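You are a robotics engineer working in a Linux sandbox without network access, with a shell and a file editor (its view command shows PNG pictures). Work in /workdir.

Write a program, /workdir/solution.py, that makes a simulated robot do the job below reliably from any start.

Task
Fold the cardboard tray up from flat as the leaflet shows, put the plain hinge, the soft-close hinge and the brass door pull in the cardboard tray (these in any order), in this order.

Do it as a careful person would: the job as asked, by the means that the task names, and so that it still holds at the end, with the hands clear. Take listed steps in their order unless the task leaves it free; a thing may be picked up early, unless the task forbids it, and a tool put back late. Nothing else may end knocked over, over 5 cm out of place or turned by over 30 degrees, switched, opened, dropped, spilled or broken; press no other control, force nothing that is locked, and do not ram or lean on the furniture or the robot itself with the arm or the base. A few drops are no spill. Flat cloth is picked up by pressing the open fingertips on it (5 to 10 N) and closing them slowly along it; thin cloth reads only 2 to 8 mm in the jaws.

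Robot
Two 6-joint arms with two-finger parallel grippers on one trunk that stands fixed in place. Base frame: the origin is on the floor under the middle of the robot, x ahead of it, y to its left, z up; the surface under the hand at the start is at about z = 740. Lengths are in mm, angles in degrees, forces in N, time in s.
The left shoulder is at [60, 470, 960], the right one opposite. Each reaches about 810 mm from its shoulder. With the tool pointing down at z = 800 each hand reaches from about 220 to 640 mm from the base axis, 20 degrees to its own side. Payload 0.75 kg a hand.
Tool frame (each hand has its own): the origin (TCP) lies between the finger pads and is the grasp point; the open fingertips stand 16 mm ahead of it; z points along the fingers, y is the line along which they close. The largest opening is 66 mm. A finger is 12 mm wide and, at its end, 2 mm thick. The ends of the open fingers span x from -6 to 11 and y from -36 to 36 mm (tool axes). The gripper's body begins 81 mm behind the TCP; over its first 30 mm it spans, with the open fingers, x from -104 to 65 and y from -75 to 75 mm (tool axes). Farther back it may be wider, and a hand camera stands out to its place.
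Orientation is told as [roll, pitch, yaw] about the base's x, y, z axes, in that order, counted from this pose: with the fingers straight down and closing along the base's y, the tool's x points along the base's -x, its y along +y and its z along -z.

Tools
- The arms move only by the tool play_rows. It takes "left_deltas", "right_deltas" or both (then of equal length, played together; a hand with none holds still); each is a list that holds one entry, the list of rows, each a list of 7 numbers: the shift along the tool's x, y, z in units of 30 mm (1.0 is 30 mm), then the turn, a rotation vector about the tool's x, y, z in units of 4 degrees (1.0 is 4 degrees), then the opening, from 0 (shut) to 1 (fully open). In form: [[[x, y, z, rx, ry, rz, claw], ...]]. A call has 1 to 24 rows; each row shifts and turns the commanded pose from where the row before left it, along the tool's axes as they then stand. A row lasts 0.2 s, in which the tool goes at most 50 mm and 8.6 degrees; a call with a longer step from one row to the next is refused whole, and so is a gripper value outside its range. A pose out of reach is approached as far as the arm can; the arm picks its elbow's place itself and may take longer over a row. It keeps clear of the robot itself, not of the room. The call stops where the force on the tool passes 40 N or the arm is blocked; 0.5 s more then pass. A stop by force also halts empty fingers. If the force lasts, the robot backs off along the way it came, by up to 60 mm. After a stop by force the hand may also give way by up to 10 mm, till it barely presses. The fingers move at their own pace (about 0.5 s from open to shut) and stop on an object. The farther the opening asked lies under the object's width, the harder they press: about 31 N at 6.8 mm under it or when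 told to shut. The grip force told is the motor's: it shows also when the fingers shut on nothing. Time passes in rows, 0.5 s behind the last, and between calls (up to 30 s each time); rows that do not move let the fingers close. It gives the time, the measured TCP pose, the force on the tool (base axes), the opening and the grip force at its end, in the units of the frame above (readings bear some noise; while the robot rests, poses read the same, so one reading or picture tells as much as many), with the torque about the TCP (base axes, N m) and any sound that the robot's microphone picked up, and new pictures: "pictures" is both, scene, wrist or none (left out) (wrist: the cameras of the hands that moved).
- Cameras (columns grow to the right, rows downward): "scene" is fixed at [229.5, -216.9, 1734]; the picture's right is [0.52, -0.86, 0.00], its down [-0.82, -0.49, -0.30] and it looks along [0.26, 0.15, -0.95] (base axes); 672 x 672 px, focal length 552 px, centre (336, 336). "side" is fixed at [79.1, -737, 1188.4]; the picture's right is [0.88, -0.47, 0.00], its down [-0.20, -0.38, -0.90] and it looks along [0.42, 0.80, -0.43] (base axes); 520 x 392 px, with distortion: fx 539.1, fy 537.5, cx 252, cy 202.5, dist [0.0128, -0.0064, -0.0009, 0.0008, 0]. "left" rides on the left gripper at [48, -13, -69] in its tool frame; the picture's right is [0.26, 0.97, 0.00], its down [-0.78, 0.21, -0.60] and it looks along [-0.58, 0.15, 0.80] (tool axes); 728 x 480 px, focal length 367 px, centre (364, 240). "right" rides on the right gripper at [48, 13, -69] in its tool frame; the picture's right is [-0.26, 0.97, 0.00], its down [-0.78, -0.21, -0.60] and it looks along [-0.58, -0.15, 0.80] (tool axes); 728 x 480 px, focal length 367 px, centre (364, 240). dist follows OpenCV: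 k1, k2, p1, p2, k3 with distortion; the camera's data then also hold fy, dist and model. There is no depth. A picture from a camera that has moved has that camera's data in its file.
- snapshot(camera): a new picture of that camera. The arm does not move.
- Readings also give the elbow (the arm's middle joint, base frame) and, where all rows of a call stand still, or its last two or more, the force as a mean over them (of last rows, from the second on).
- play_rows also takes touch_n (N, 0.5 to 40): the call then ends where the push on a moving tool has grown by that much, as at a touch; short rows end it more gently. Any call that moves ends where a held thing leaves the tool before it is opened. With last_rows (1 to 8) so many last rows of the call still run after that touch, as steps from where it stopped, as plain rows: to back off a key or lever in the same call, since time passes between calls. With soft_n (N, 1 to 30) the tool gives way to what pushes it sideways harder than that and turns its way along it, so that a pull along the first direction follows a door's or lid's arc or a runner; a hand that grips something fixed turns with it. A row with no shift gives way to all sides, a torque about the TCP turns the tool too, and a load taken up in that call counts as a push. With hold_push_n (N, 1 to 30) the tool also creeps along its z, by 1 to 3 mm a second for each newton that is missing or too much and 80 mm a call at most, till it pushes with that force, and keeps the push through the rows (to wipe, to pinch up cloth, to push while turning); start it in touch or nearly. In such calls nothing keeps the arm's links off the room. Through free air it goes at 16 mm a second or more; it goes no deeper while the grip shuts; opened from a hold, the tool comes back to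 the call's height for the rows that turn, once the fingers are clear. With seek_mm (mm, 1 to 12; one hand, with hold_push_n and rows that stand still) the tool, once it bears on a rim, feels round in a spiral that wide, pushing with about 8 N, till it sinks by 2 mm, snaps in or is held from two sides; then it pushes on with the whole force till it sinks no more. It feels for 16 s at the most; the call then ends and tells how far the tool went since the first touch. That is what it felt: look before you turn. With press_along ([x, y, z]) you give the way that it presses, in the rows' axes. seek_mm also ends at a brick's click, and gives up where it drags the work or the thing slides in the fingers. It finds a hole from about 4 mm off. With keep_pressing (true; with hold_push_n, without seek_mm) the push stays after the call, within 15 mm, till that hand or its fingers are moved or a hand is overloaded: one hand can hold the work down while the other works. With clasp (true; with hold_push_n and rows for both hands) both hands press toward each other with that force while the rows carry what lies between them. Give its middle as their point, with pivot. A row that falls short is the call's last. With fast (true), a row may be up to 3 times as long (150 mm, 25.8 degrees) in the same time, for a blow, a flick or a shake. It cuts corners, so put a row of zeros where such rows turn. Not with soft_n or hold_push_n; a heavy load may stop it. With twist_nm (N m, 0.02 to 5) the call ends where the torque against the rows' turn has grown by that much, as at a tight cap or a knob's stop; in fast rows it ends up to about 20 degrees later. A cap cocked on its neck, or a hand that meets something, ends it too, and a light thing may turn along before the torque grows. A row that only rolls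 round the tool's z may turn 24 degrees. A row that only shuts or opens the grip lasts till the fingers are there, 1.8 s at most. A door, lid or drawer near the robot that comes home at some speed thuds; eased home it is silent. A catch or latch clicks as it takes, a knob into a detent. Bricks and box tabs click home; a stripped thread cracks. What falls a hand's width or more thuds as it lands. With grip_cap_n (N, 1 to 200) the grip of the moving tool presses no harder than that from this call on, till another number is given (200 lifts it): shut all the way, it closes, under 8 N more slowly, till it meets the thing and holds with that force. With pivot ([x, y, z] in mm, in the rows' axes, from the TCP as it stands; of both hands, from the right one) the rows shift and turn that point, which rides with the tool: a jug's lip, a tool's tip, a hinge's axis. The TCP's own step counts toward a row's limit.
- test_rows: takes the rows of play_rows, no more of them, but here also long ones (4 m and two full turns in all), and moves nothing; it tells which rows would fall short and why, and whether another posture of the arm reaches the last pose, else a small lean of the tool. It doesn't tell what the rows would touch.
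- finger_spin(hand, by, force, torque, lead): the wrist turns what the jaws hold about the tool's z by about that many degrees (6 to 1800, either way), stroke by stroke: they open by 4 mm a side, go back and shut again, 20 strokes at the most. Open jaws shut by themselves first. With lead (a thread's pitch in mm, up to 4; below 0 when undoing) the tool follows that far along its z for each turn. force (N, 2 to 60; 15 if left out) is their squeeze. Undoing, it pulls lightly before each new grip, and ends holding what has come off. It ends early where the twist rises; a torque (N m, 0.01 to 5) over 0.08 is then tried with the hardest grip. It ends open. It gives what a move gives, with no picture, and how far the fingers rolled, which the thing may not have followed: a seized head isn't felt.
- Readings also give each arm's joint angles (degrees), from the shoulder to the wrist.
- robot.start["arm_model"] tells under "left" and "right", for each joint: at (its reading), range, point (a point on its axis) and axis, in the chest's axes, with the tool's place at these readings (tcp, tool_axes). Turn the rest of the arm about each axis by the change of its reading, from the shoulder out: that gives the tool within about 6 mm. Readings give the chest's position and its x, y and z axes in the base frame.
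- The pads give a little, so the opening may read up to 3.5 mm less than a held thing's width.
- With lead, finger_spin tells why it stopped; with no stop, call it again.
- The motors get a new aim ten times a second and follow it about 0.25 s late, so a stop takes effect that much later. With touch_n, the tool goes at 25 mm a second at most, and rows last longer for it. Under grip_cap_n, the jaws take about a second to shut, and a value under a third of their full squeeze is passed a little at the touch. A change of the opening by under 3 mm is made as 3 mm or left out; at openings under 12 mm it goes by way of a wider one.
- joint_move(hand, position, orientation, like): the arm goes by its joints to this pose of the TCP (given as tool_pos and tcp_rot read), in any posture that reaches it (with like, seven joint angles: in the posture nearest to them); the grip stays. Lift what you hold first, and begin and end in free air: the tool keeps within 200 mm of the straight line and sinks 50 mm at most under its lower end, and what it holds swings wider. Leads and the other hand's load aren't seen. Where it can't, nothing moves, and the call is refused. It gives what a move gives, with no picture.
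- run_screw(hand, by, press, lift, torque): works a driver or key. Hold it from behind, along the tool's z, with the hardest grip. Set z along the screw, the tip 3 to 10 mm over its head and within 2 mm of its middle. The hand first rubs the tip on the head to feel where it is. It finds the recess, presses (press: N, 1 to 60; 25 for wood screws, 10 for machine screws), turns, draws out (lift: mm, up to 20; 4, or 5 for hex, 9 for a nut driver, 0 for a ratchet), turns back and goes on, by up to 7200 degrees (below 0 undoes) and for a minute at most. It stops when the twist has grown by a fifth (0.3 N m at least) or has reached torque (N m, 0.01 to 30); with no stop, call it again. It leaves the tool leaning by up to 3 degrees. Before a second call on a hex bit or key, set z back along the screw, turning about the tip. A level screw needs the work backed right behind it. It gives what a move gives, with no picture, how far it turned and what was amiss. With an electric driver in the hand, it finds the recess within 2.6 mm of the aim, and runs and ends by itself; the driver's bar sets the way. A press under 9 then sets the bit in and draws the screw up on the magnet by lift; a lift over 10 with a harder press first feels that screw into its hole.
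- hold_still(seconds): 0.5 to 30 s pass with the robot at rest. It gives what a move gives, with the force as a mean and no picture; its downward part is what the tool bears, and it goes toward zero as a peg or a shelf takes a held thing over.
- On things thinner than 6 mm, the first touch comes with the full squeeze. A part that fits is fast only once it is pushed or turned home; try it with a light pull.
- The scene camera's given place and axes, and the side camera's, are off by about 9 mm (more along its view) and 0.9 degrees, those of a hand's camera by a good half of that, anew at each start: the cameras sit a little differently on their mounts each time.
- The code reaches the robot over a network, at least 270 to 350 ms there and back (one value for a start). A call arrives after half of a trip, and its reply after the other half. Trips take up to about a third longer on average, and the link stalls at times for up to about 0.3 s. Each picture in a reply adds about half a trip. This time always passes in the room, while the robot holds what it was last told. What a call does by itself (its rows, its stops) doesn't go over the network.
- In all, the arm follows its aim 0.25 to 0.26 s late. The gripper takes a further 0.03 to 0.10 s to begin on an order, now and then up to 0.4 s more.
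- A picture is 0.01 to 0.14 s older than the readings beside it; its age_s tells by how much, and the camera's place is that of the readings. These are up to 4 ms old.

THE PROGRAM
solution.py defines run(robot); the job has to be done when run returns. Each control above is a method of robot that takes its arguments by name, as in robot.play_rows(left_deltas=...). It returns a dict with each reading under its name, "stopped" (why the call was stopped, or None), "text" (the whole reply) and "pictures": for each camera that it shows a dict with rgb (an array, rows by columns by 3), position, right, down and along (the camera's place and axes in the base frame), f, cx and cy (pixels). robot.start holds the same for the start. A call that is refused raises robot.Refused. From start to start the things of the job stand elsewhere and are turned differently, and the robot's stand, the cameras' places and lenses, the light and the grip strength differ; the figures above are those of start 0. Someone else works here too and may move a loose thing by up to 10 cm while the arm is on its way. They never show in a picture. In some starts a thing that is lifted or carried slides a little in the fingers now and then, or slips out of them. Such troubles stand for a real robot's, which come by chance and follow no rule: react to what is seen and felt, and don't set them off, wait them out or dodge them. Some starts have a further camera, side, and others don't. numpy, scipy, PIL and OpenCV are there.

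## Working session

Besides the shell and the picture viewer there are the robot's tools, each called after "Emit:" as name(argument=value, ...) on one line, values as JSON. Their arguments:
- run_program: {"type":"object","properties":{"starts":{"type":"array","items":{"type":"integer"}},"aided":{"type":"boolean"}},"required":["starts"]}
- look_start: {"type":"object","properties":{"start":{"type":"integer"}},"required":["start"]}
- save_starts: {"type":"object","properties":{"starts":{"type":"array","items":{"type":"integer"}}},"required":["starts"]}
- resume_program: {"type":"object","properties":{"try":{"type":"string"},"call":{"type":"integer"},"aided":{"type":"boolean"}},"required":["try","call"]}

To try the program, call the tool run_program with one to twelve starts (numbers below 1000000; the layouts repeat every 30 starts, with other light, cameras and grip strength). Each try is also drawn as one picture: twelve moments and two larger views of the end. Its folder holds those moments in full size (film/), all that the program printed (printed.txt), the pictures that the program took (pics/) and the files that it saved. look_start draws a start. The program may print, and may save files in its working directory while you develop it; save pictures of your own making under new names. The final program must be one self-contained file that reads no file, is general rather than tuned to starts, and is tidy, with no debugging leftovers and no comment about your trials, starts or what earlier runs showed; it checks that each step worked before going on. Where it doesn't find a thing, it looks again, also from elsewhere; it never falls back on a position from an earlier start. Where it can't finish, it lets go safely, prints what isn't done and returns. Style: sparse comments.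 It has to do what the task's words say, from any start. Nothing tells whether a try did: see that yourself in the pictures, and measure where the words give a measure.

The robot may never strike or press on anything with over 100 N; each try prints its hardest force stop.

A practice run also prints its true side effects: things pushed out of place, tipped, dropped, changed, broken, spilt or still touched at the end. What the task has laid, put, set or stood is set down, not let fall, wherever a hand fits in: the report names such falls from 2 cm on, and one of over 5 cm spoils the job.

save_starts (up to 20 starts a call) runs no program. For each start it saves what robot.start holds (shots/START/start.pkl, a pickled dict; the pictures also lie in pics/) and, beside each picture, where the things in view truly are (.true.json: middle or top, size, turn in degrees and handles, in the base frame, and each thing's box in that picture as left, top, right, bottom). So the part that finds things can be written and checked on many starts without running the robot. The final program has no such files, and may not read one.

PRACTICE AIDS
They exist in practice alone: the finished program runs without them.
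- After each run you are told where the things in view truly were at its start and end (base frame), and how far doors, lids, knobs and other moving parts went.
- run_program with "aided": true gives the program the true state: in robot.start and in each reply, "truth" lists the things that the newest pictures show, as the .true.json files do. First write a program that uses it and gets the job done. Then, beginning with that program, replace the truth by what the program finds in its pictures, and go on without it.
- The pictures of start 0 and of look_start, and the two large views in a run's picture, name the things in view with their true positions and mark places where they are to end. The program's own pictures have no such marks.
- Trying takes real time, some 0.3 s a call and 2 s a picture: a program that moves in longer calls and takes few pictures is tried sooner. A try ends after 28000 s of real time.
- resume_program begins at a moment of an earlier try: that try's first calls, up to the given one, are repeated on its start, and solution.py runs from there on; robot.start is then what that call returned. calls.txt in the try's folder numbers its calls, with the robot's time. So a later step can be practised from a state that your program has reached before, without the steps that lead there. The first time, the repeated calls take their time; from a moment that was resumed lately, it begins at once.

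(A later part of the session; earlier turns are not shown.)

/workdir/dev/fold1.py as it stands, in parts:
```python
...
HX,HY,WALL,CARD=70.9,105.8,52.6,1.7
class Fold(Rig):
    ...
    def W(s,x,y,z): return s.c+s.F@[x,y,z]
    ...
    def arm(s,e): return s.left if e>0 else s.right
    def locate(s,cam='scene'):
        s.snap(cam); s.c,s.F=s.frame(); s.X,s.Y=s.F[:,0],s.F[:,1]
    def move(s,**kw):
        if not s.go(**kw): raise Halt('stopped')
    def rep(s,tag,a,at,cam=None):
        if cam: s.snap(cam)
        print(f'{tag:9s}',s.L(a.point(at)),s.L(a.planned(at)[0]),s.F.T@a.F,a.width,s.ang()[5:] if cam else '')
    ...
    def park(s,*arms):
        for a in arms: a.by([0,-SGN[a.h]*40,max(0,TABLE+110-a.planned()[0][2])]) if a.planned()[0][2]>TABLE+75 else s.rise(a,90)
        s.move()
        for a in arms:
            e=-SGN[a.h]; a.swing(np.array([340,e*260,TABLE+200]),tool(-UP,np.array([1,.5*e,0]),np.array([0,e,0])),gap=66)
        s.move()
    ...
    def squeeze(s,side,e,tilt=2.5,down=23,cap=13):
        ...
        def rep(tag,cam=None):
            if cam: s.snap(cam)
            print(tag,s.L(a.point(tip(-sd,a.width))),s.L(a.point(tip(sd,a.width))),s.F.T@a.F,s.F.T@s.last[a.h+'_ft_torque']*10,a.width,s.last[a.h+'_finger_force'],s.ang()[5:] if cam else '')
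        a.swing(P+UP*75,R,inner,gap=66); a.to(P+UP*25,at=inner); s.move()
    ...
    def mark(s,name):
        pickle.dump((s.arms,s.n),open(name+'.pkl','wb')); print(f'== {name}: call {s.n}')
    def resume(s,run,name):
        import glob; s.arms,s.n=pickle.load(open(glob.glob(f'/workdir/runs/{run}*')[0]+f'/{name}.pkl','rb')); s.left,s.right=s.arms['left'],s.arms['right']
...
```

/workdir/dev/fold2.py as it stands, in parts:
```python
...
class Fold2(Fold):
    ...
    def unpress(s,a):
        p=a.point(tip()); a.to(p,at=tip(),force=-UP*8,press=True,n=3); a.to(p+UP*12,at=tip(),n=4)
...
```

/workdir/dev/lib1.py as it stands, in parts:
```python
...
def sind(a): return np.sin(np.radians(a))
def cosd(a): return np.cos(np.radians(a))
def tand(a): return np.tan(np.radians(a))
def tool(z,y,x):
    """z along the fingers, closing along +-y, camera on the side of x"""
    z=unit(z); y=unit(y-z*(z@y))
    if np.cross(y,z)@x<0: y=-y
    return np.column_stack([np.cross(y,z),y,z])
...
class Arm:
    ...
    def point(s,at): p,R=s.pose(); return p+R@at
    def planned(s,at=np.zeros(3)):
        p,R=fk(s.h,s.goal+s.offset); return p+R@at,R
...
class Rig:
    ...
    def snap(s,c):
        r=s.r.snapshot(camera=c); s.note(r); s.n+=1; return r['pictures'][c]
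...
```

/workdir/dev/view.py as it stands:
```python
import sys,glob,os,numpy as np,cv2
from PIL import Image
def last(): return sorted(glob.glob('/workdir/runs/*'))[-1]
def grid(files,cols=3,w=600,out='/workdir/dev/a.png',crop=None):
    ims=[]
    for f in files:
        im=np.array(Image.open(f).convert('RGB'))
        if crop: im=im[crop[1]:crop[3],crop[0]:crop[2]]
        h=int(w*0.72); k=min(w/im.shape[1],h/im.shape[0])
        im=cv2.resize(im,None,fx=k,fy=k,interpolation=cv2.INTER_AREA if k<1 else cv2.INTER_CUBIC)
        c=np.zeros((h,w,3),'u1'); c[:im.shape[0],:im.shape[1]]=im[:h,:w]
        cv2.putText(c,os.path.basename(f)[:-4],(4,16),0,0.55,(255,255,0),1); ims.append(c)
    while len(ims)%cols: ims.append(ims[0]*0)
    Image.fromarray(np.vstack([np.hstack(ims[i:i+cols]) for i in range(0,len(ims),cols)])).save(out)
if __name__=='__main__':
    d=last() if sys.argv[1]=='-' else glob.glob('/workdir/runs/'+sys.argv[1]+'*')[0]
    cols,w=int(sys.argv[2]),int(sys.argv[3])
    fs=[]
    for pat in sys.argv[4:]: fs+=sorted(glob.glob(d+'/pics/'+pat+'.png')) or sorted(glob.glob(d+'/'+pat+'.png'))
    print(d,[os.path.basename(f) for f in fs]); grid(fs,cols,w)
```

Emit:
resume_program(try="runs/034_start18", call=156, aided=true)

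```text
start 18: the program ran to its end; ended at 393 s after 45 calls; force stops 0; side effects: none; picture: runs/035_start18/film.png
truly, at the start (base frame, mm): cardboard tray middle [444.0, -6.0, 741.0], turned -80.0 degrees; plain hinge middle [343.0, -306.0, 750.0], turned -1.0 degrees; cardboard tray inside top [448.0, -5.0, 742.0], turned -80.0 degrees; soft-close hinge middle [554.0, -272.0, 754.0], turned -169.0 degrees; brass door pull middle [368.0, 429.0, 754.0], turned -5.0 degrees; cardboard tray right front ear middle [374.0, -156.0, 741.0], turned to 0.0 degrees (shut 90.0, open 0.0); cardboard tray right outer wall middle [467.0, -136.0, 741.0], turned to 0.0 degrees (shut 90.0, open 0.0); cardboard tray right wall top middle [472.0, -164.0, 741.0], turned to 0.0 degrees (shut 90.0, open 0.0); cardboard tray left front ear middle [326.0, 110.0, 741.0], turned to 0.0 degrees (shut 90.0, open 0.0); cardboard tray right inner wall middle [477.0, -191.0, 741.0], turned to 0.0 degrees (shut 90.0, open 0.0); cardboard tray left outer wall middle [421.0, 124.0, 741.0], turned to 0.0 degrees (shut 90.0, open 0.0); cardboard tray left wall top middle [416.0, 152.0, 741.0], turned to 0.0 degrees (shut 90.0, open 0.0); cardboard tray front wall middle [349.0, -23.0, 741.0], turned to 0.0 degrees (shut 90.0, open 0.0); cardboard tray left inner wall middle [411.0, 179.0, 741.0], turned to 0.0 degrees (shut 90.0, open 0.0); cardboard tray right back ear middle [562.0, -122.0, 741.0], turned to 0.0 degrees (shut 90.0, open 0.0); cardboard tray left back ear middle [515.0, 144.0, 741.0], turned to 0.0 degrees (shut 90.0, open 0.0)
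truly, at the end (base frame, mm): cardboard tray middle [403.0, 6.0, 741.0], turned -101.0 degrees; plain hinge middle [343.0, -306.0, 750.0], turned -1.0 degrees; cardboard tray inside top [407.0, 5.0, 742.0], turned -101.0 degrees; soft-close hinge middle [554.0, -272.0, 754.0], turned -169.0 degrees; brass door pull middle [368.0, 429.0, 754.0], turned -5.0 degrees; cardboard tray right inner wall middle [367.0, -179.0, 742.0], turned to 0.4 degrees (shut 90.0, open 0.0); cardboard tray left wall top middle [430.0, 142.0, 784.0], turned to 28.0 degrees (shut 90.0, open 0.0); cardboard tray left inner wall middle [426.0, 120.0, 798.0], turned to 73.3 degrees (shut 90.0, open 0.0); cardboard tray right wall top middle [372.0, -152.0, 742.0], turned to -0.0 degrees (shut 90.0, open 0.0); cardboard tray left front ear middle [383.0, 115.0, 768.0], turned to 89.6 degrees (shut 90.0, open 0.0); cardboard tray right front ear middle [306.0, -113.0, 765.0], turned to -0.1 degrees (shut 90.0, open 0.0); cardboard tray right back ear middle [449.0, -141.0, 765.0], turned to 0.3 degrees (shut 90.0, open 0.0); cardboard tray left outer wall middle [427.0, 126.0, 761.0], turned to 51.5 degrees (shut 90.0, open 0.0); cardboard tray right outer wall middle [378.0, -124.0, 741.0], turned to 0.6 degrees (shut 90.0, open 0.0); cardboard tray left back ear middle [465.0, 100.0, 769.0], turned to 87.8 degrees (shut 90.0, open 0.0); cardboard tray front wall middle [332.0, 20.0, 767.0], turned to 85.4 degrees (shut 90.0, open 0.0)
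truly, parts that move: cardboard tray right front ear turns from 90 (shut) to 0 (open) degrees: 0 at the start, -0.1 to 0 on the way, -0.1 at the end; cardboard tray right outer wall turns from 90 (shut) to 0 (open) degrees: 0 at the start, 0 to 1 on the way, 0.6 at the end; cardboard tray right wall top turns from 90 (shut) to 0 (open) degrees: 0 at the start, 0 to 0 on the way, -0 at the end; cardboard tray left front ear turns from 90 (shut) to 0 (open) degrees: 0 at the start, -1.7 to 156.8 on the way, 89.6 at the end; cardboard tray right inner wall turns from 90 (shut) to 0 (open) degrees: 0 at the start, 0 to 0.5 on the way, 0.4 at the end; cardboard tray left outer wall turns from 90 (shut) to 0 (open) degrees: 0 at the start, -0.1 to 90.7 on the way, 51.5 at the end; cardboard tray left wall top turns from 90 (shut) to 0 (open) degrees: 0 at the start, -0.9 to 54.2 on the way, 28 at the end; cardboard tray front wall turns from 90 (shut) to 0 (open) degrees: 0 at the start, 0 to 86.2 on the way, 85.4 at the end
[404.0, 7.0, 741.0] -101.0 bw=83.9 fw=85.5 lbe=92.3 lfe=93.0 liw=31.8 low=16.7 lwt=6.8 rbe=0.3 riw=0.4 row=0.7
70 38     [  0.2 112.5  92.5] [ -0.  112.7  90.9] [-9.6  5.6  0.7] 65.9 [404.0, 7.0, 741.0] -101.0 bw=83.9 fw=85.5 lbe=92.3 lfe=93.0 liw=34.5 low=67.9 lwt=8.2 rbe=0.3 riw=0.4 row=0.7
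90 60     [ 1.  70.8 79.4] [ 0.  70.9 76.7] [-9.   5.4  2.8] 65.9 [404.0, 7.0, 741.0] -101.0 bw=83.9 fw=85.5 lbe=92.3 lfe=93.0 liw=45.1 low=90.7 lwt=12.9 rbe=0.3 riw=0.4 row=0.7
90 100    [ 0.5 66.5 51.7] [-0.  64.6 50.2] [-3.3  1.8  3.7] 65.9 [404.0, 7.0, 741.0] -101.0 bw=83.9 fw=85.5 lbe=92.3 lfe=93.1 liw=90.1 low=89.8 lwt=13.1 rbe=0.3 riw=0.4 row=0.7
peak      [ 1.2 68.1 42.7] [ 0.  67.  40.1] [ 0.8 -0.9  3.2] 65.9 [404.0, 7.0, 741.0] -101.0 bw=83.9 fw=85.5 lbe=92.3 lfe=93.1 liw=109.5 low=90.2 lwt=11.1 rbe=0.3 riw=0.4 row=0.6
free      [  0.9 177.2 143.1] [ -0.  176.  143.1] [ 0.8  0.2 -5.4] 65.9 [404.0, 7.0, 741.0] -101.0 bw=83.9 fw=85.5 lbe=92.3 lfe=93.1 liw=62.8 low=50.7 lwt=1.5 rbe=0.3 riw=0.4 row=0.6
== reared: call 181
behind    [  0.4 164.4  77.9] [ -0. 165.  75.] [ 1.8 -0.3  2.7] 65.9 
90 75     [ 0.2 69.9 66. ] [ 0.  70.3 66.3] [-8.6  3.9  3.1] 51.1 [404.0, 7.0, 741.0] -101.0 bw=83.8 fw=85.5 lbe=92.3 lfe=93.1 liw=83.5 low=82.5 lwt=4.0 rbe=0.3 riw=0.4 row=0.6
90 100    [ 2.7 69.6 51.1] [-0.  68.5 50.9] [-5.9  2.6  3.3] 42.2 [404.0, 7.0, 741.0] -101.0 bw=83.8 fw=85.5 lbe=92.3 lfe=93.1 liw=97.6 low=88.1 lwt=6.2 rbe=0.3 riw=0.4 row=0.6
90 130    [ 1.9 75.2 34.5] [-0.  74.9 33.7] [ 3.  -1.1  4.9] 33.7 [404.0, 7.0, 741.0] -101.0 bw=83.8 fw=85.4 lbe=90.7 lfe=92.4 liw=123.1 low=88.9 lwt=8.6 rbe=0.3 riw=0.4 row=0.6
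90 160    [ 1.3 88.5 22. ] [ 0.  88.6 22. ] [-9.5  4.6  1.7] 18.1 [405.0, 7.0, 741.0] -101.0 bw=84.2 fw=85.4 lbe=89.9 lfe=90.0 liw=131.3 low=90.3 lwt=27.3 rbe=0.3 riw=0.4 row=0.6
90 180    [  1.6 100.   18.9] [  0.  100.1  18.9] [ 4.  -2.3  0. ] 5.5 [405.0, 7.0, 741.0] -101.0 bw=84.3 fw=85.5 lbe=90.0 lfe=90.0 liw=125.4 low=90.5 lwt=54.1 rbe=0.3 riw=0.4 row=0.6
shut      [  1.6 103.3  18.9] [  0.  103.4  18.9] [-1.9  0.9 -0.9] 5.2 [405.0, 7.0, 741.0] -101.0 bw=84.3 fw=85.5 lbe=90.0 lfe=90.0 liw=125.3 low=90.5 lwt=54.2 rbe=0.3 riw=0.4 row=0.6
free      [  1.2 104.2  84.7] [  0.  103.4  88.9] [-1.3 -0.1 -5.2] 30.0 [405.0, 7.0, 741.0] -101.0 bw=83.9 fw=85.5 lbe=87.8 lfe=89.6 liw=73.4 low=51.7 lwt=28.0 rbe=0.3 riw=0.4 row=0.6
tray [403.0, 6.0, 741.0] -101.0 bw=83.9 fw=85.4 lbe=87.8 lfe=89.6 liw=73.3 low=51.5 lwt=28.0 rbe=0.3 riw=0.4 row=0.6
== end1: call 200
```

```bash
cd /workdir; ls runs/035_start18/pics | tail -22 | tr '\n' ' '; python3 - <<'EOF'
import glob,sys
sys.path.insert(0,'dev')
from view import grid
f=sorted(glob.glob('runs/035_start18/pics/*left.png'))
s=sorted(glob.glob('runs/035_start18/pics/*side.png'))
grid(f[-8:]+s[-1:],3,600)
EOF
```

```text
222_left.json 222_left.png 223_side.json 223_side.png 227_left.json 227_left.png 229_left.json 229_left.png 231_left.json 231_left.png 233_left.json 233_left.png 235_left.json 235_left.png 237_left.json 237_left.png 239_left.json 239_left.png 242_scene.json 242_scene.png 243_side.json 243_side.png 
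```

View /workdir/dev/a.png

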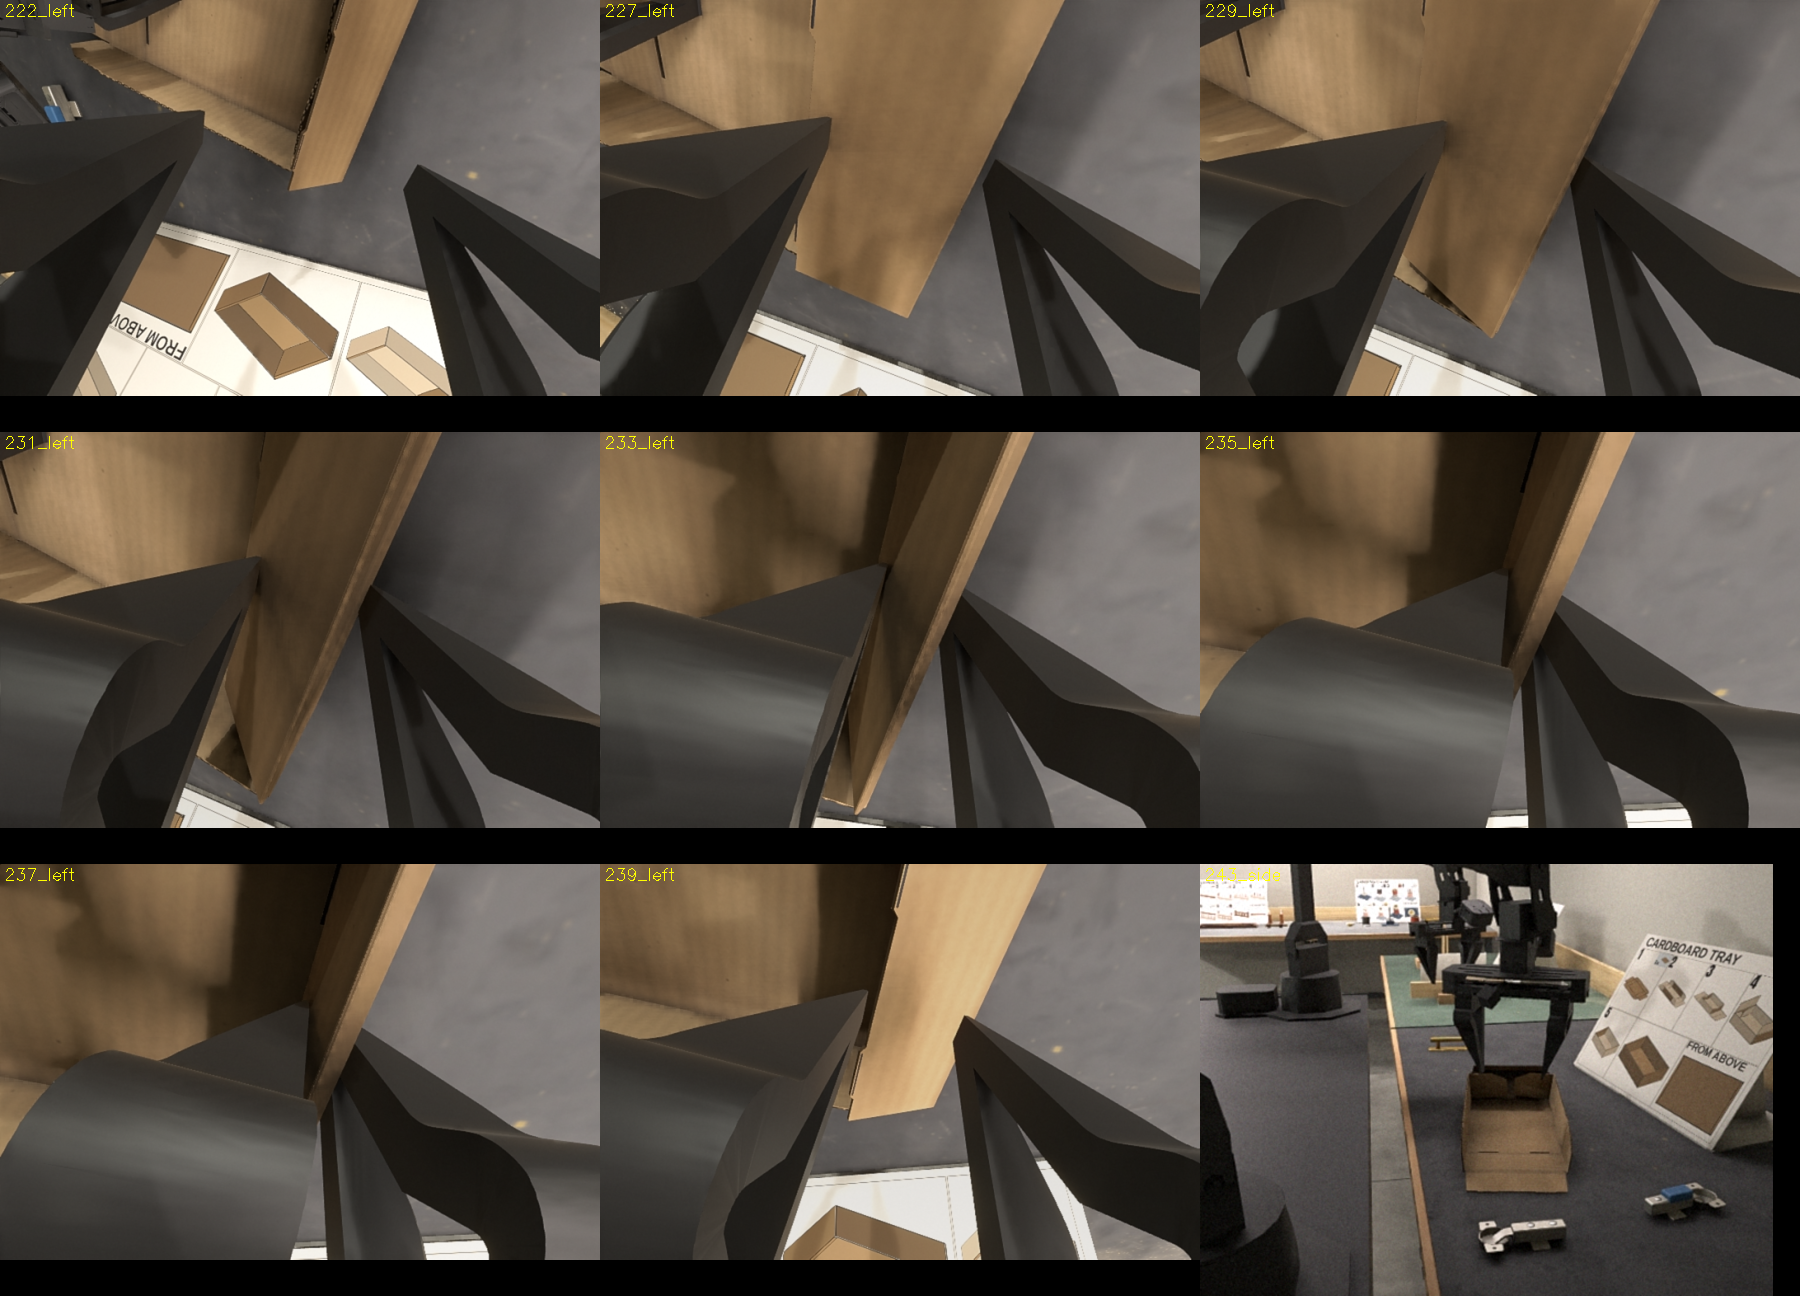

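```bash
cd /workdir; head -8 runs/035_start18/printed.txt | cut -c1-220; grep -h "liw\|riw" runs/01[0-6]*/printed.txt | cut -c1-200 | grep -E "iw=[1-9][0-9]" | head -20
```

```text
 [  0.1 216.7   0.9] [ -0.6 213.1   0.7] [ -2.  191.3  43.5] [404.0, 7.0, 741.0] -101.0 bw=83.9 fw=85.5 lbe=92.4 lfe=93.0 liw=45.1 lwt=12.5 rbe=0.3 riw=0.4 row=0.7
tray [404.0, 7.0, 741.0] -101.0 bw=83.9 fw=85.5 lbe=92.4 lfe=93.0 liw=19.2 low=0.3 lwt=-0.9 rbe=0.3 riw=0.4 row=0.7
== peeled: call 167
low       [ -2.4 222.5   4.3] [ -0. 224.   5.] [-4.9  1.3  3.7] 65.9 
20 28     [ -0.1 182.8  48.7] [  0.  184.7  49. ] [ 1.3 -0.2 -5.5] 65.9 [404.0, 7.0, 741.0] -101.0 bw=83.9 fw=85.5 lbe=92.3 lfe=93.0 liw=31.8 low=16.7 lwt=6.8 rbe=0.3 riw=0.4 row=0.7
70 38     [  0.2 112.5  92.5] [ -0.  112.7  90.9] [-9.6  5.6  0.7] 65.9 [404.0, 7.0, 741.0] -101.0 bw=83.9 fw=85.5 lbe=92.3 lfe=93.0 liw=34.5 low=67.9 lwt=8.2 rbe=0.3 riw=0.4 row=0.7
90 60     [ 1.  70.8 79.4] [ 0.  70.9 76.7] [-9.   5.4  2.8] 65.9 [404.0, 7.0, 741.0] -101.0 bw=83.9 fw=85.5 lbe=92.3 lfe=93.0 liw=45.1 low=90.7 lwt=12.9 rbe=0.3 riw=0.4 row=0.7
90 100    [ 0.5 66.5 51.7] [-0.  64.6 50.2] [-3.3  1.8  3.7] 65.9 [404.0, 7.0, 741.0] -101.0 bw=83.9 fw=85.5 lbe=92.3 lfe=93.1 liw=90.1 low=89.8 lwt=13.1 rbe=0.3 riw=0.4 row=0.7
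arc 35 [   0. -208.   26.] [2.9, -4.6, -5.4] -80.0 tilt 0 riw=13 row=2 rwt=13
arc 50 [   0. -201.   34.] [2.9, -3.9, -4.2] -80.0 tilt 0 riw=21 rwt=19
arc 65 [  -0. -194.   41.] [-0.9, -5.7, -1.3] -80.0 tilt 0 riw=32 rwt=19
free [   1. -232.   51.] [8.3, 3.3, -5.2] -80.0 tilt 0 riw=11 rwt=4
wait [   1. -232.   51.] [8.3, 3.3, -5.2] -80.0 tilt 0 riw=11 rwt=4
under [  -1. -187.    5.] [-7.7, -4.5, 3.6] -80.0 tilt 0 riw=17 row=3 rwt=10
under [   3. -153.    5.] [-8.4, -6.9, 3.1] -80.0 tilt 0 riw=20 row=16 rwt=13
out [   1. -207.   22.] [10.3, 3.7, -5.6] -80.0 tilt 0 riw=13 row=3 rwt=7
in [  24. -198.   11.] [-5.8, -18.9, 9.3] 76.0 tilt 0 riw=21 rwt=6
push 50 [   5. -148.   24.] [1.2, -4.7, -3.5] 76.0 tilt 0 riw=24 row=28 rwt=18
free [   3. -146.   15.] [-4.0, -3.9, 4.5] 76.0 tilt 0 riw=23 row=28 rwt=16
push 70 [  -1. -124.   30.] [-0.3, -2.5, -4.4] 76.0 tilt 0 riw=13 row=58 rwt=9
free [   1. -140.   15.] [-2.6, -1.9, 4.5] 76.0 tilt 0 riw=14 row=40 rwt=8
push 90 [  -3. -109.   33.] [-1.1, -3.4, 0.3] 76.0 tilt 0 riw=13 row=79 rwt=7
free [   2. -138.   17.] [-0.4, -0.8, 3.3] 76.0 tilt 0 riw=13 row=42 rwt=7
push 110 [ -0. -97.  37.] [-4.4, -4.7, 0.8] 76.0 tilt 0 riw=13 row=98 rwt=7
free [   1. -138.   16.] [-1.2, -1.1, 3.5] 76.0 tilt 0 riw=13 row=49 rwt=7
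push 130 [  2. -82.  36.] [-8.0, -5.5, 4.2] 76.0 tilt 0 riw=13 row=119 rwt=7
free [   2. -139.   16.] [-0.9, -0.6, 3.4] 76.0 tilt 0 riw=13 row=61 rwt=7
push 150 [  1. -69.  29.] [-8.6, -5.2, 4.2] 76.0 tilt 0 riw=13 row=139 rwt=7
```

```bash
cd /workdir; cat >> dev/fold2.py <<'EOF'
    def chain(s,t,b1,b2,r):
        d=lambda a:np.array([cosd(a),sind(a)]); al=t+b1+b2
        return np.array([HY,.85])+52*d(t)+4.8*d(t+b1)+r*d(al)-.85*d(al+90),d(al+90)
    def rear(s,e,x=0,lean=28,root=9):
        a=s.arm(e); m=s.Y*e; R=tool(-UP-m*tand(lean),s.Y,-s.X); at=tip(np.sign(R[:,1]@m)); P=lambda v:s.W(x,e*v[0],v[1])
        a.to(P((226,30)),R,at,gap=66); a.to(P((224,5)),at=at,step=10); s.move()
        a.to(P((207,4)),at=at,step=6)
        for t,b1,b2,r,f in ((3,0,15,40,.3),(20,5,25,38,.5),(45,4,25,22,.6),(70,3,23,root,.8),(90,3,23,root,1),(90,20,35,root,3),(90,40,35,root,3),(90,60,35,root,3),(90,80,35,root,3),(90,100,35,root,3)):
            p,nu=s.chain(t,b1,b2,r); a.to(P(p),at=at,force=(m*nu[0]+UP*nu[1])*f,step=8 if f<2 else 2)
            if s.verbose and t>=70: s.move(); s.rep(f'{t} {b1}',a,at,a.h)
        s.r.hold_still(seconds=4); s.n+=1; s.rep('peak',a,at,a.h)
        for t,b1,b2 in ((90,70,25),(88,48,20),(70,48,20),(45,45,20),(30,45,20)): a.to(P(s.chain(t,b1,b2,root+5)[0]),at=at,step=15)
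        a.by(m*35+UP*75); s.move(); s.rep('free',a,at,a.h)
    def tuck(s,e,x=0,r=34):
        a=s.arm(e); m=s.Y*e; P=lambda v:s.W(x,e*v[0],v[1])
        def put(v,lean,gap,f=np.zeros(3),step=8):
            R=tool(-UP-m*tand(lean),s.Y,-s.X); sd=-np.sign(R[:,1]@m); a.to(P(v),R,tip(sd,gap),gap=gap,force=f,step=step); return tip(sd,gap)
        put((175,135),25,66,step=30); at=put((165,75),25,66,step=20); s.move()
        for t,bend in ((50,55),(70,55),(90,58),(90,75),(90,90),(90,100),(90,110),(90,120),(90,130),(90,140),(90,150),(90,160),(90,170),(90,180)):
            b1=min(90,bend*.7); p,nu=s.chain(t,b1,bend-b1,r); lean=min(25,max(0,180-bend-10))
            gap=min(66,(HY+.85-p[0])/cosd(lean)+np.interp(bend,[60,100],[16,0])) if t==90 else 66
            at=put(p,lean,gap,(m*nu[0]*(bend<90)+UP*nu[1])*1.1)
            if s.verbose and bend in (100,130,160,180): s.move(); s.rep(f'{t} {bend}',a,at,a.h)
        for k in range(3): a.to(a.planned(tip())[0],at=tip(),gap=0)
        s.move(); s.rep('shut',a,tip(),a.h)
        a.to(a.planned(tip())[0],at=tip(),gap=30,n=3); a.by(UP*70); s.move(); s.rep('free',a,tip(),a.h)
EOF
cat > solution.py <<'EOF'
import sys,os; sys.path.insert(0,'/workdir/dev')
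from fold2 import *
def run(robot):
    b=Fold2(robot); b.resume('035','peeled'); b.locate(); e=1
    a=b.arm(e); o=b.arm(-e)
    b.ang=lambda f=b.ang:' '.join(w for w in f().split() if w[:3] in('low','lwt','liw','lfe','lbe') or w[0] in 't[-0123456789')
    b.rear(e); b.mark('reared'); b.tuck(e)
    b.unpress(o); b.park(a,o); b.locate(); print(b.ang()); b.mark(f'end{e}'); b.snap('side')
EOF
```

```text
(no output)
```

Emit:
resume_program(try="runs/035_start18", call=167, aided=true)

```text
start 18: the program crashed; ended at 377 s after 22 calls; force stops 1, the hardest at 40 N; side effects: fittings is still touched; fittings left inner is still touched; picture: runs/036_start18/film.png
truly, at the start (base frame, mm): cardboard tray middle [444.0, -6.0, 741.0], turned -80.0 degrees; plain hinge middle [343.0, -306.0, 750.0], turned -1.0 degrees; cardboard tray inside top [448.0, -5.0, 742.0], turned -80.0 degrees; soft-close hinge middle [554.0, -272.0, 754.0], turned -169.0 degrees; brass door pull middle [368.0, 429.0, 754.0], turned -5.0 degrees; cardboard tray right front ear middle [374.0, -156.0, 741.0], turned to 0.0 degrees (shut 90.0, open 0.0); cardboard tray right outer wall middle [467.0, -136.0, 741.0], turned to 0.0 degrees (shut 90.0, open 0.0); cardboard tray right wall top middle [472.0, -164.0, 741.0], turned to 0.0 degrees (shut 90.0, open 0.0); cardboard tray left front ear middle [326.0, 110.0, 741.0], turned to 0.0 degrees (shut 90.0, open 0.0); cardboard tray right inner wall middle [477.0, -191.0, 741.0], turned to 0.0 degrees (shut 90.0, open 0.0); cardboard tray left outer wall middle [421.0, 124.0, 741.0], turned to 0.0 degrees (shut 90.0, open 0.0); cardboard tray left wall top middle [416.0, 152.0, 741.0], turned to 0.0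 degrees (shut 90.0, open 0.0); cardboard tray front wall middle [349.0, -23.0, 741.0], turned to 0.0 degrees (shut 90.0, open 0.0); cardboard tray left inner wall middle [411.0, 179.0, 741.0], turned to 0.0 degrees (shut 90.0, open 0.0); cardboard tray right back ear middle [562.0, -122.0, 741.0], turned to 0.0 degrees (shut 90.0, open 0.0); cardboard tray left back ear middle [515.0, 144.0, 741.0], turned to 0.0 degrees (shut 90.0, open 0.0)
truly, at the end (base frame, mm): cardboard tray middle [409.0, 4.0, 741.0], turned -103.0 degrees; plain hinge middle [343.0, -306.0, 750.0], turned -1.0 degrees; cardboard tray inside top [413.0, 3.0, 742.0], turned -103.0 degrees; soft-close hinge middle [554.0, -272.0, 754.0], turned -169.0 degrees; brass door pull middle [368.0, 429.0, 754.0], turned -5.0 degrees; cardboard tray left inner wall middle [436.0, 118.0, 790.0], turned to 109.4 degrees (shut 90.0, open 0.0); cardboard tray left outer wall middle [437.0, 123.0, 761.0], turned to 49.4 degrees (shut 90.0, open 0.0); cardboard tray left back ear middle [472.0, 90.0, 768.0], turned to 98.8 degrees (shut 90.0, open 0.0); cardboard tray left front ear middle [391.0, 110.0, 768.0], turned to 97.1 degrees (shut 90.0, open 0.0); cardboard tray right outer wall middle [379.0, -125.0, 741.0], turned to 0.4 degrees (shut 90.0, open 0.0); cardboard tray back wall middle [480.0, -13.0, 767.0], turned to 84.9 degrees (shut 90.0, open 0.0); cardboard tray right wall top middle [373.0, -152.0, 741.0], turned to -0.0 degrees (shut 90.0, open 0.0); cardboard tray front wall middle [338.0, 20.0, 767.0], turned to 85.7 degrees (shut 90.0, open 0.0); cardboard tray right back ear middle [450.0, -144.0, 765.0], turned to 0.3 degrees (shut 90.0, open 0.0); cardboard tray right front ear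 middle [308.0, -111.0, 765.0], turned to -0.1 degrees (shut 90.0, open 0.0); cardboard tray right inner wall middle [366.0, -180.0, 742.0], turned to 0.4 degrees (shut 90.0, open 0.0)
truly, parts that move: cardboard tray right front ear turns from 90 (shut) to 0 (open) degrees: 0 at the start, -0.1 to 0 on the way, -0.1 at the end; cardboard tray right outer wall turns from 90 (shut) to 0 (open) degrees: 0 at the start, 0 to 0.7 on the way, 0.4 at the end; cardboard tray right wall top turns from 90 (shut) to 0 (open) degrees: 0 at the start, 0 to 0 on the way, -0 at the end; cardboard tray left front ear turns from 90 (shut) to 0 (open) degrees: 0 at the start, 0 to 99.3 on the way, 97.1 at the end; cardboard tray right inner wall turns from 90 (shut) to 0 (open) degrees: 0 at the start, 0 to 0.4 on the way, 0.4 at the end; cardboard tray left outer wall turns from 90 (shut) to 0 (open) degrees: 0 at the start, -0.1 to 62.2 on the way, 49.4 at the end; cardboard tray left wall top turns from 90 (shut) to 0 (open) degrees: 0 at the start, -0.9 to 13.9 on the way, 9.8 at the end; cardboard tray front wall turns from 90 (shut) to 0 (open) degrees: 0 at the start, 0 to 86 on the way, 85.7 at the end
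70 3      [  0.1 124.   64.8] [  0.  124.9  63.3] [-7.7  5.2  2.9] 65.9 [404.0, 7.0, 741.0] -101.0 lbe=92.3 lfe=93.0 liw=81.7 low=37.8 lwt=13.9
90 3      [ -0.1 101.2  68.7] [  0.  102.4  66.1] [-9.2  4.7  1.4] 65.9 [404.0, 7.0, 741.0] -101.0 lbe=92.3 lfe=93.0 liw=82.4 low=58.5 lwt=11.0
90 20     [-1.3 93.3 62.7] [ 0.  97.3 63.2] [-7.2  5.8  3.4] 65.9 [404.0, 7.0, 741.0] -101.0 lbe=92.3 lfe=93.0 liw=93.5 low=62.2 lwt=10.4
90 40     [-1.6 94.4 58.6] [-0.  94.2 59.7] [-7.6  4.9  2.9] 65.9 [404.0, 7.0, 741.0] -101.0 lbe=92.3 lfe=93.0 liw=100.9 low=59.7 lwt=10.4
90 60     [ 0.  93.4 55. ] [ 0.  92.6 55.3] [-4.3  1.9  4.9] 65.9 [404.0, 7.0, 741.0] -101.0 lbe=94.3 lfe=94.0 liw=106.0 low=60.4 lwt=10.4
90 80     [ 0.6 93.5 54.5] [-0.  92.6 50.7] [-8.3  2.2 11.3] 65.1 [404.0, 7.0, 741.0] -101.0 lbe=94.2 lfe=94.0 liw=106.1 low=60.4 lwt=10.4
90 100    [ 0.8 93.5 54.4] [-0.  94.1 46.3] [-3.  -1.3 16.3] 65.1 [404.0, 7.0, 741.0] -101.0 lbe=94.4 lfe=94.2 liw=106.1 low=60.5 lwt=10.4
peak      [ 0.8 93.5 54.4] [-0.  94.1 46.3] [-3.  -1.3 16.3] 65.1 [404.0, 7.0, 741.0] -101.0 lbe=94.6 lfe=94.4 liw=106.6 low=60.5 lwt=10.0
free      [ -0.1 188.9 120.6] [ -0.  186.7 120.5] [ 0.5 -0.3 -5.8] 65.9 [404.0, 7.0, 741.0] -101.0 lbe=92.4 lfe=94.4 liw=62.5 low=25.0 lwt=1.4
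== reared: call 187
STOP stopped in row 19 (left hand): the force on the tool passed its limit at 40 N (the reading
Traceback (most recent call last):
  File "solution.py", line 7, in run
    b.rear(e); b.mark('reared'); b.tuck(e)
                                 ~~~~~~^^^
  File "/workdir/dev/fold2.py", line 144, in tuck
    if s.verbose and bend in (100,130,160,180): s.move(); s.rep(f'{t} {bend}',a,at,a.h)
                                                ~~~~~~^^
  File "/workdir/dev/fold1.py", line 12, in move
    if not s.go(**kw): raise Halt('stopped')
                       ^^^^^^^^^^^^^^^^^^^^^
lib1.Halt: stopped
```

```bash
cd /workdir; cat >> dev/fold2.py <<'EOF'
    def rear(s,e,x=0,root=9):
        a=s.arm(e); m=s.Y*e; T=lambda lean:tool(-UP-m*tand(lean),s.Y,-s.X); at=tip(np.sign(T(45)[:,1]@m)); P=lambda v:s.W(x,e*v[0],v[1])
        a.to(P((226,30)),T(48),at,gap=66); a.to(P((224,5)),at=at,step=10); s.move()
        for v in ((195,5),(170,6),(151,9)): a.to(P(v),at=at,force=-m*.5,step=6)
        s.move(); s.rep('under',a,at,a.h)
        for t in range(20,90,11):
            a.to(P((HY+44*cosd(t)+.85*sind(t),.85+44*sind(t))),T(np.interp(t,[20,75],[48,28])),at,force=(UP*cosd(t)-m*sind(t)),step=8)
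        s.move(); s.rep('up',a,at,a.h)
        for t,b1,b2,r,f in ((84,3,23,root,.8),(90,3,23,root,1),(90,20,35,root,3),(90,40,35,root,3),(90,60,35,root,3),(90,80,35,root,3),(90,100,35,root,3)):
            p,nu=s.chain(t,b1,b2,r); a.to(P(p),at=at,force=(m*nu[0]+UP*nu[1])*f,step=4 if f<2 else 2)
            s.move(); s.rep(f'{t} {b1}',a,at,a.h)
        s.r.hold_still(seconds=4); s.n+=1; s.rep('peak',a,at,a.h)
        for t,b1,b2 in ((90,70,25),(88,48,20),(70,48,20),(45,45,20),(30,45,20)): a.to(P(s.chain(t,b1,b2,root+5)[0]),at=at,step=15)
        a.by(m*35+UP*75); s.move(); s.rep('free',a,at,a.h)
EOF
```

```text
(no output)
```

Emit:
resume_program(try="runs/035_start18", call=167, aided=true)

```text
start 18: the program crashed; ended at 390 s after 32 calls; force stops 0; side effects: fittings is still touched; fittings left side is still touched; fittings left inner is still touched; picture: runs/037_start18/film.png
truly, at the start (base frame, mm): cardboard tray middle [444.0, -6.0, 741.0], turned -80.0 degrees; plain hinge middle [343.0, -306.0, 750.0], turned -1.0 degrees; cardboard tray inside top [448.0, -5.0, 742.0], turned -80.0 degrees; soft-close hinge middle [554.0, -272.0, 754.0], turned -169.0 degrees; brass door pull middle [368.0, 429.0, 754.0], turned -5.0 degrees; cardboard tray right front ear middle [374.0, -156.0, 741.0], turned to 0.0 degrees (shut 90.0, open 0.0); cardboard tray right outer wall middle [467.0, -136.0, 741.0], turned to 0.0 degrees (shut 90.0, open 0.0); cardboard tray right wall top middle [472.0, -164.0, 741.0], turned to 0.0 degrees (shut 90.0, open 0.0); cardboard tray left front ear middle [326.0, 110.0, 741.0], turned to 0.0 degrees (shut 90.0, open 0.0); cardboard tray right inner wall middle [477.0, -191.0, 741.0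], turned to 0.0 degrees (shut 90.0, open 0.0); cardboard tray left outer wall middle [421.0, 124.0, 741.0], turned to 0.0 degrees (shut 90.0, open 0.0); cardboard tray left wall top middle [416.0, 152.0, 741.0], turned to 0.0 degrees (shut 90.0, open 0.0); cardboard tray front wall middle [349.0, -23.0, 741.0], turned to 0.0 degrees (shut 90.0, open 0.0); cardboard tray left inner wall middle [411.0, 179.0, 741.0], turned to 0.0 degrees (shut 90.0, open 0.0); cardboard tray right back ear middle [562.0, -122.0, 741.0], turned to 0.0 degrees (shut 90.0, open 0.0); cardboard tray left back ear middle [515.0, 144.0, 741.0], turned to 0.0 degrees (shut 90.0, open 0.0)
truly, at the end (base frame, mm): cardboard tray middle [407.0, 5.0, 741.0], turned -102.0 degrees; plain hinge middle [343.0, -306.0, 750.0], turned -1.0 degrees; cardboard tray inside top [411.0, 4.0, 742.0], turned -102.0 degrees; soft-close hinge middle [554.0, -272.0, 754.0], turned -169.0 degrees; brass door pull middle [368.0, 429.0, 754.0], turned -5.0 degrees; cardboard tray left inner wall middle [428.0, 103.0, 770.0], turned to 124.6 degrees (shut 90.0, open 0.0); cardboard tray left wall top middle [429.0, 106.0, 795.0], turned to 52.3 degrees (shut 90.0, open 0.0); cardboard tray left front ear middle [387.0, 115.0, 769.0], turned to 89.9 degrees (shut 90.0, open 0.0); cardboard tray left back ear middle [470.0, 98.0, 769.0], turned to 89.9 degrees (shut 90.0, open 0.0); cardboard tray right outer wall middle [380.0, -124.0, 741.0], turned to 0.9 degrees (shut 90.0, open 0.0); cardboard tray back wall middle [480.0, -10.0, 767.0], turned to 83.8 degrees (shut 90.0, open 0.0); cardboard tray right wall top middle [374.0, -152.0, 742.0], turned to -0.1 degrees (shut 90.0, open 0.0); cardboard tray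 front wall middle [335.0, 20.0, 767.0], turned to 83.7 degrees (shut 90.0, open 0.0); cardboard tray right back ear middle [451.0, -142.0, 765.0], turned to 0.4 degrees (shut 90.0, open 0.0); cardboard tray right front ear middle [307.0, -112.0, 765.0], turned to -0.1 degrees (shut 90.0, open 0.0); cardboard tray right inner wall middle [368.0, -179.0, 742.0], turned to 0.3 degrees (shut 90.0, open 0.0)
truly, parts that move: cardboard tray right front ear turns from 90 (shut) to 0 (open) degrees: 0 at the start, -0.1 to 0 on the way, -0.1 at the end; cardboard tray right outer wall turns from 90 (shut) to 0 (open) degrees: 0 at the start, 0 to 0.9 on the way, 0.9 at the end; cardboard tray right wall top turns from 90 (shut) to 0 (open) degrees: 0 at the start, -0.1 to 0 on the way, -0.1 at the end; cardboard tray left front ear turns from 90 (shut) to 0 (open) degrees: 0 at the start, 0 to 134.7 on the way, 89.9 at the end; cardboard tray right inner wall turns from 90 (shut) to 0 (open) degrees: 0 at the start, 0 to 0.4 on the way, 0.3 at the end; cardboard tray left outer wall turns from 90 (shut) to 0 (open) degrees: 0 at the start, 0 to 102.3 on the way, 90.4 at the end; cardboard tray left wall top turns from 90 (shut) to 0 (open) degrees: 0 at the start, -0.9 to 52.3 on the way, 52.3 at the end; cardboard tray front wall turns from 90 (shut) to 0 (open) degrees: 0 at the start, 0 to 85.5 on the way, 83.7 at the end
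[ 0.9 -0.6 -5.9] 65.9 [404.0, 7.0, 741.0] -101.0 lbe=92.3 lfe=93.0 liw=20.3 low=85.7 lwt=1.1
90 3      [ -1.4 102.5  66.6] [  0.  102.4  66.1] [-10.4   5.4   1.5] 65.9 [404.0, 7.0, 741.0] -101.0 lbe=92.3 lfe=93.0 liw=20.3 low=90.3 lwt=1.1
90 20     [-1.4 96.1 64. ] [-0.  97.3 63.2] [-8.5  7.   5.7] 65.9 [404.0, 7.0, 741.0] -101.0 lbe=113.8 lfe=117.3 liw=36.0 low=92.7 lwt=11.9
90 40     [-1.1 89.7 62.4] [ 0.  94.2 59.7] [-10.    4.5   7.8] 65.5 [404.0, 7.0, 741.0] -101.0 lbe=127.4 lfe=128.7 liw=37.9 low=98.4 lwt=11.9
90 60     [ 1.2 88.3 61.5] [-0.  92.6 55.3] [-6.   1.7  9.8] 65.1 [404.0, 7.0, 741.0] -101.0 lbe=130.9 lfe=132.1 liw=35.5 low=101.2 lwt=9.3
90 80     [ 1.2 86.5 59.6] [-0.  92.6 50.7] [ 0.5 -3.5 12.6] 64.8 [404.0, 7.0, 741.0] -101.0 lbe=133.5 lfe=134.7 liw=42.1 low=102.3 lwt=14.6
90 100    [ 1.1 87.2 57.9] [ 0.  94.1 46.3] [-2.  -4.5 17.3] 64.4 [404.0, 7.0, 741.0] -101.0 lbe=125.1 lfe=124.7 liw=38.0 low=100.0 lwt=35.4
peak      [ 1.1 87.2 57.9] [ 0.  94.1 46.3] [-2.  -4.5 17.3] 64.4 [404.0, 7.0, 741.0] -101.0 lbe=125.1 lfe=124.8 liw=31.2 low=99.3 lwt=42.1
free      [  1.  188.3 116. ] [ -0.  186.7 120.5] [-0.2 -0.7 -4.7] 65.9 [405.0, 7.0, 741.0] -101.0 lbe=92.4 lfe=124.8 liw=21.4 low=57.3 lwt=21.1
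== reared: call 191
90 100    [-0.1 68.5 59. ] [-0.  67.7 49.4] [-14.5  10.2  16.3] 42.9 [406.0, 6.0, 741.0] -101.0 lbe=103.2 lfe=102.9 liw=60.7 low=93.3 lwt=25.0
90 130    [ 3.1 69.7 54.9] [ 0.  74.4 31.6] [-11.4   7.7  28.9] 38.5 [407.0, 5.0, 741.0] -102.0 lbe=102.2 lfe=102.0 liw=72.9 low=92.7 lwt=19.7
90 160    [ 4.1 78.2 49.8] [ 0.  88.6 21.2] [-20.9  12.8  29.4] 31.8 [407.0, 5.0, 741.0] -102.0 lbe=98.2 lfe=98.0 liw=101.7 low=91.8 lwt=0.7
STOP stopped in row 3 (left hand): the held thing left the tool; the commanded pose is now the 
Traceback (most recent call last):
  File "solution.py", line 7, in run
    b.rear(e); b.mark('reared'); b.tuck(e)
                                 ~~~~~~^^^
  File "/workdir/dev/fold2.py", line 144, in tuck
    if s.verbose and bend in (100,130,160,180): s.move(); s.rep(f'{t} {bend}',a,at,a.h)
                                                ~~~~~~^^
  File "/workdir/dev/fold1.py", line 12, in move
    if not s.go(**kw): raise Halt('stopped')
                       ^^^^^^^^^^^^^^^^^^^^^
lib1.Halt: stopped
```

```bash
cd /workdir; cat >> dev/fold2.py <<'EOF'
    def tuck(s,e,x=0,r=30):
        a=s.arm(e); m=s.Y*e; P=lambda v:s.W(x,e*v[0],v[1])
        def put(v,lean,gap,f=np.zeros(3),step=8):
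            R=tool(-UP-m*tand(lean),s.Y,-s.X); sd=-np.sign(R[:,1]@m); a.to(P(v),R,tip(sd,gap),gap=gap,force=f,step=step); return tip(sd,gap)
        put((175,135),25,66,step=30); at=put((165,75),25,66,step=20); s.move()
        for t,bend in ((50,55),(70,55),(90,58),(90,75),(90,90),(90,100),(90,110),(90,120),(90,130),(90,140),(90,150),(90,160),(90,170),(90,180)):
            b1=max(8,min(bend-128,54)); p,nu=s.chain(t,b1,bend-b1,r); lean=min(25,max(0,180-bend-10))
            gap=min(66,(HY+.85-p[0])/cosd(lean)+np.interp(bend,[60,100],[16,0])) if t==90 else 66
            at=put(p,lean,gap,(m*nu[0]*(bend<90)+UP*nu[1])*1.1)
        s.move(); s.rep('down',a,at,a.h)
EOF
cat > solution.py <<'EOF'
import sys,os; sys.path.insert(0,'/workdir/dev')
from fold2 import *
def run(robot):
    b=Fold2(robot); b.resume('035','reared'); b.locate(); e=1
    a=b.arm(e); o=b.arm(-e)
    b.ang=lambda f=b.ang:' '.join(w for w in f().split() if w[:3] in('low','lwt','liw','lfe','lbe'))
    b.tuck(e); b.unpress(o); b.move(); b.mark('down')
    P=a.planned(tip())[0]
    for cap in (8,14,20,200):
        a.to(P,at=tip(),gap=0,n=6); b.go(grip_cap_n=cap); b.rep(f'cap {cap}',a,tip(),a.h); print(b.last[a.h+'_finger_force'])
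        for d in (10,20,30,38):
            a.to(P-UP*d,at=tip(),gap=0,step=3); ok=b.go(learn=False); b.rep(f'  {d}',a,tip(),a.h)
            if not ok or a.point(tip())[2]<P[2]-7: break
        a.to(a.point(tip()),at=tip(),gap=0,n=3); b.go(learn=False); a.to(a.point(tip()),at=tip(),gap=10,n=3); b.go(learn=False); b.rep('ease',a,tip(),a.h)
        a.to(P,at=tip(),gap=10,n=2); b.go()
    a.to(P,at=tip(),gap=30,n=3); a.by(UP*70); b.go(grip_cap_n=200); b.rep('free',a,tip(),a.h)
EOF
```

```text
(no output)
```

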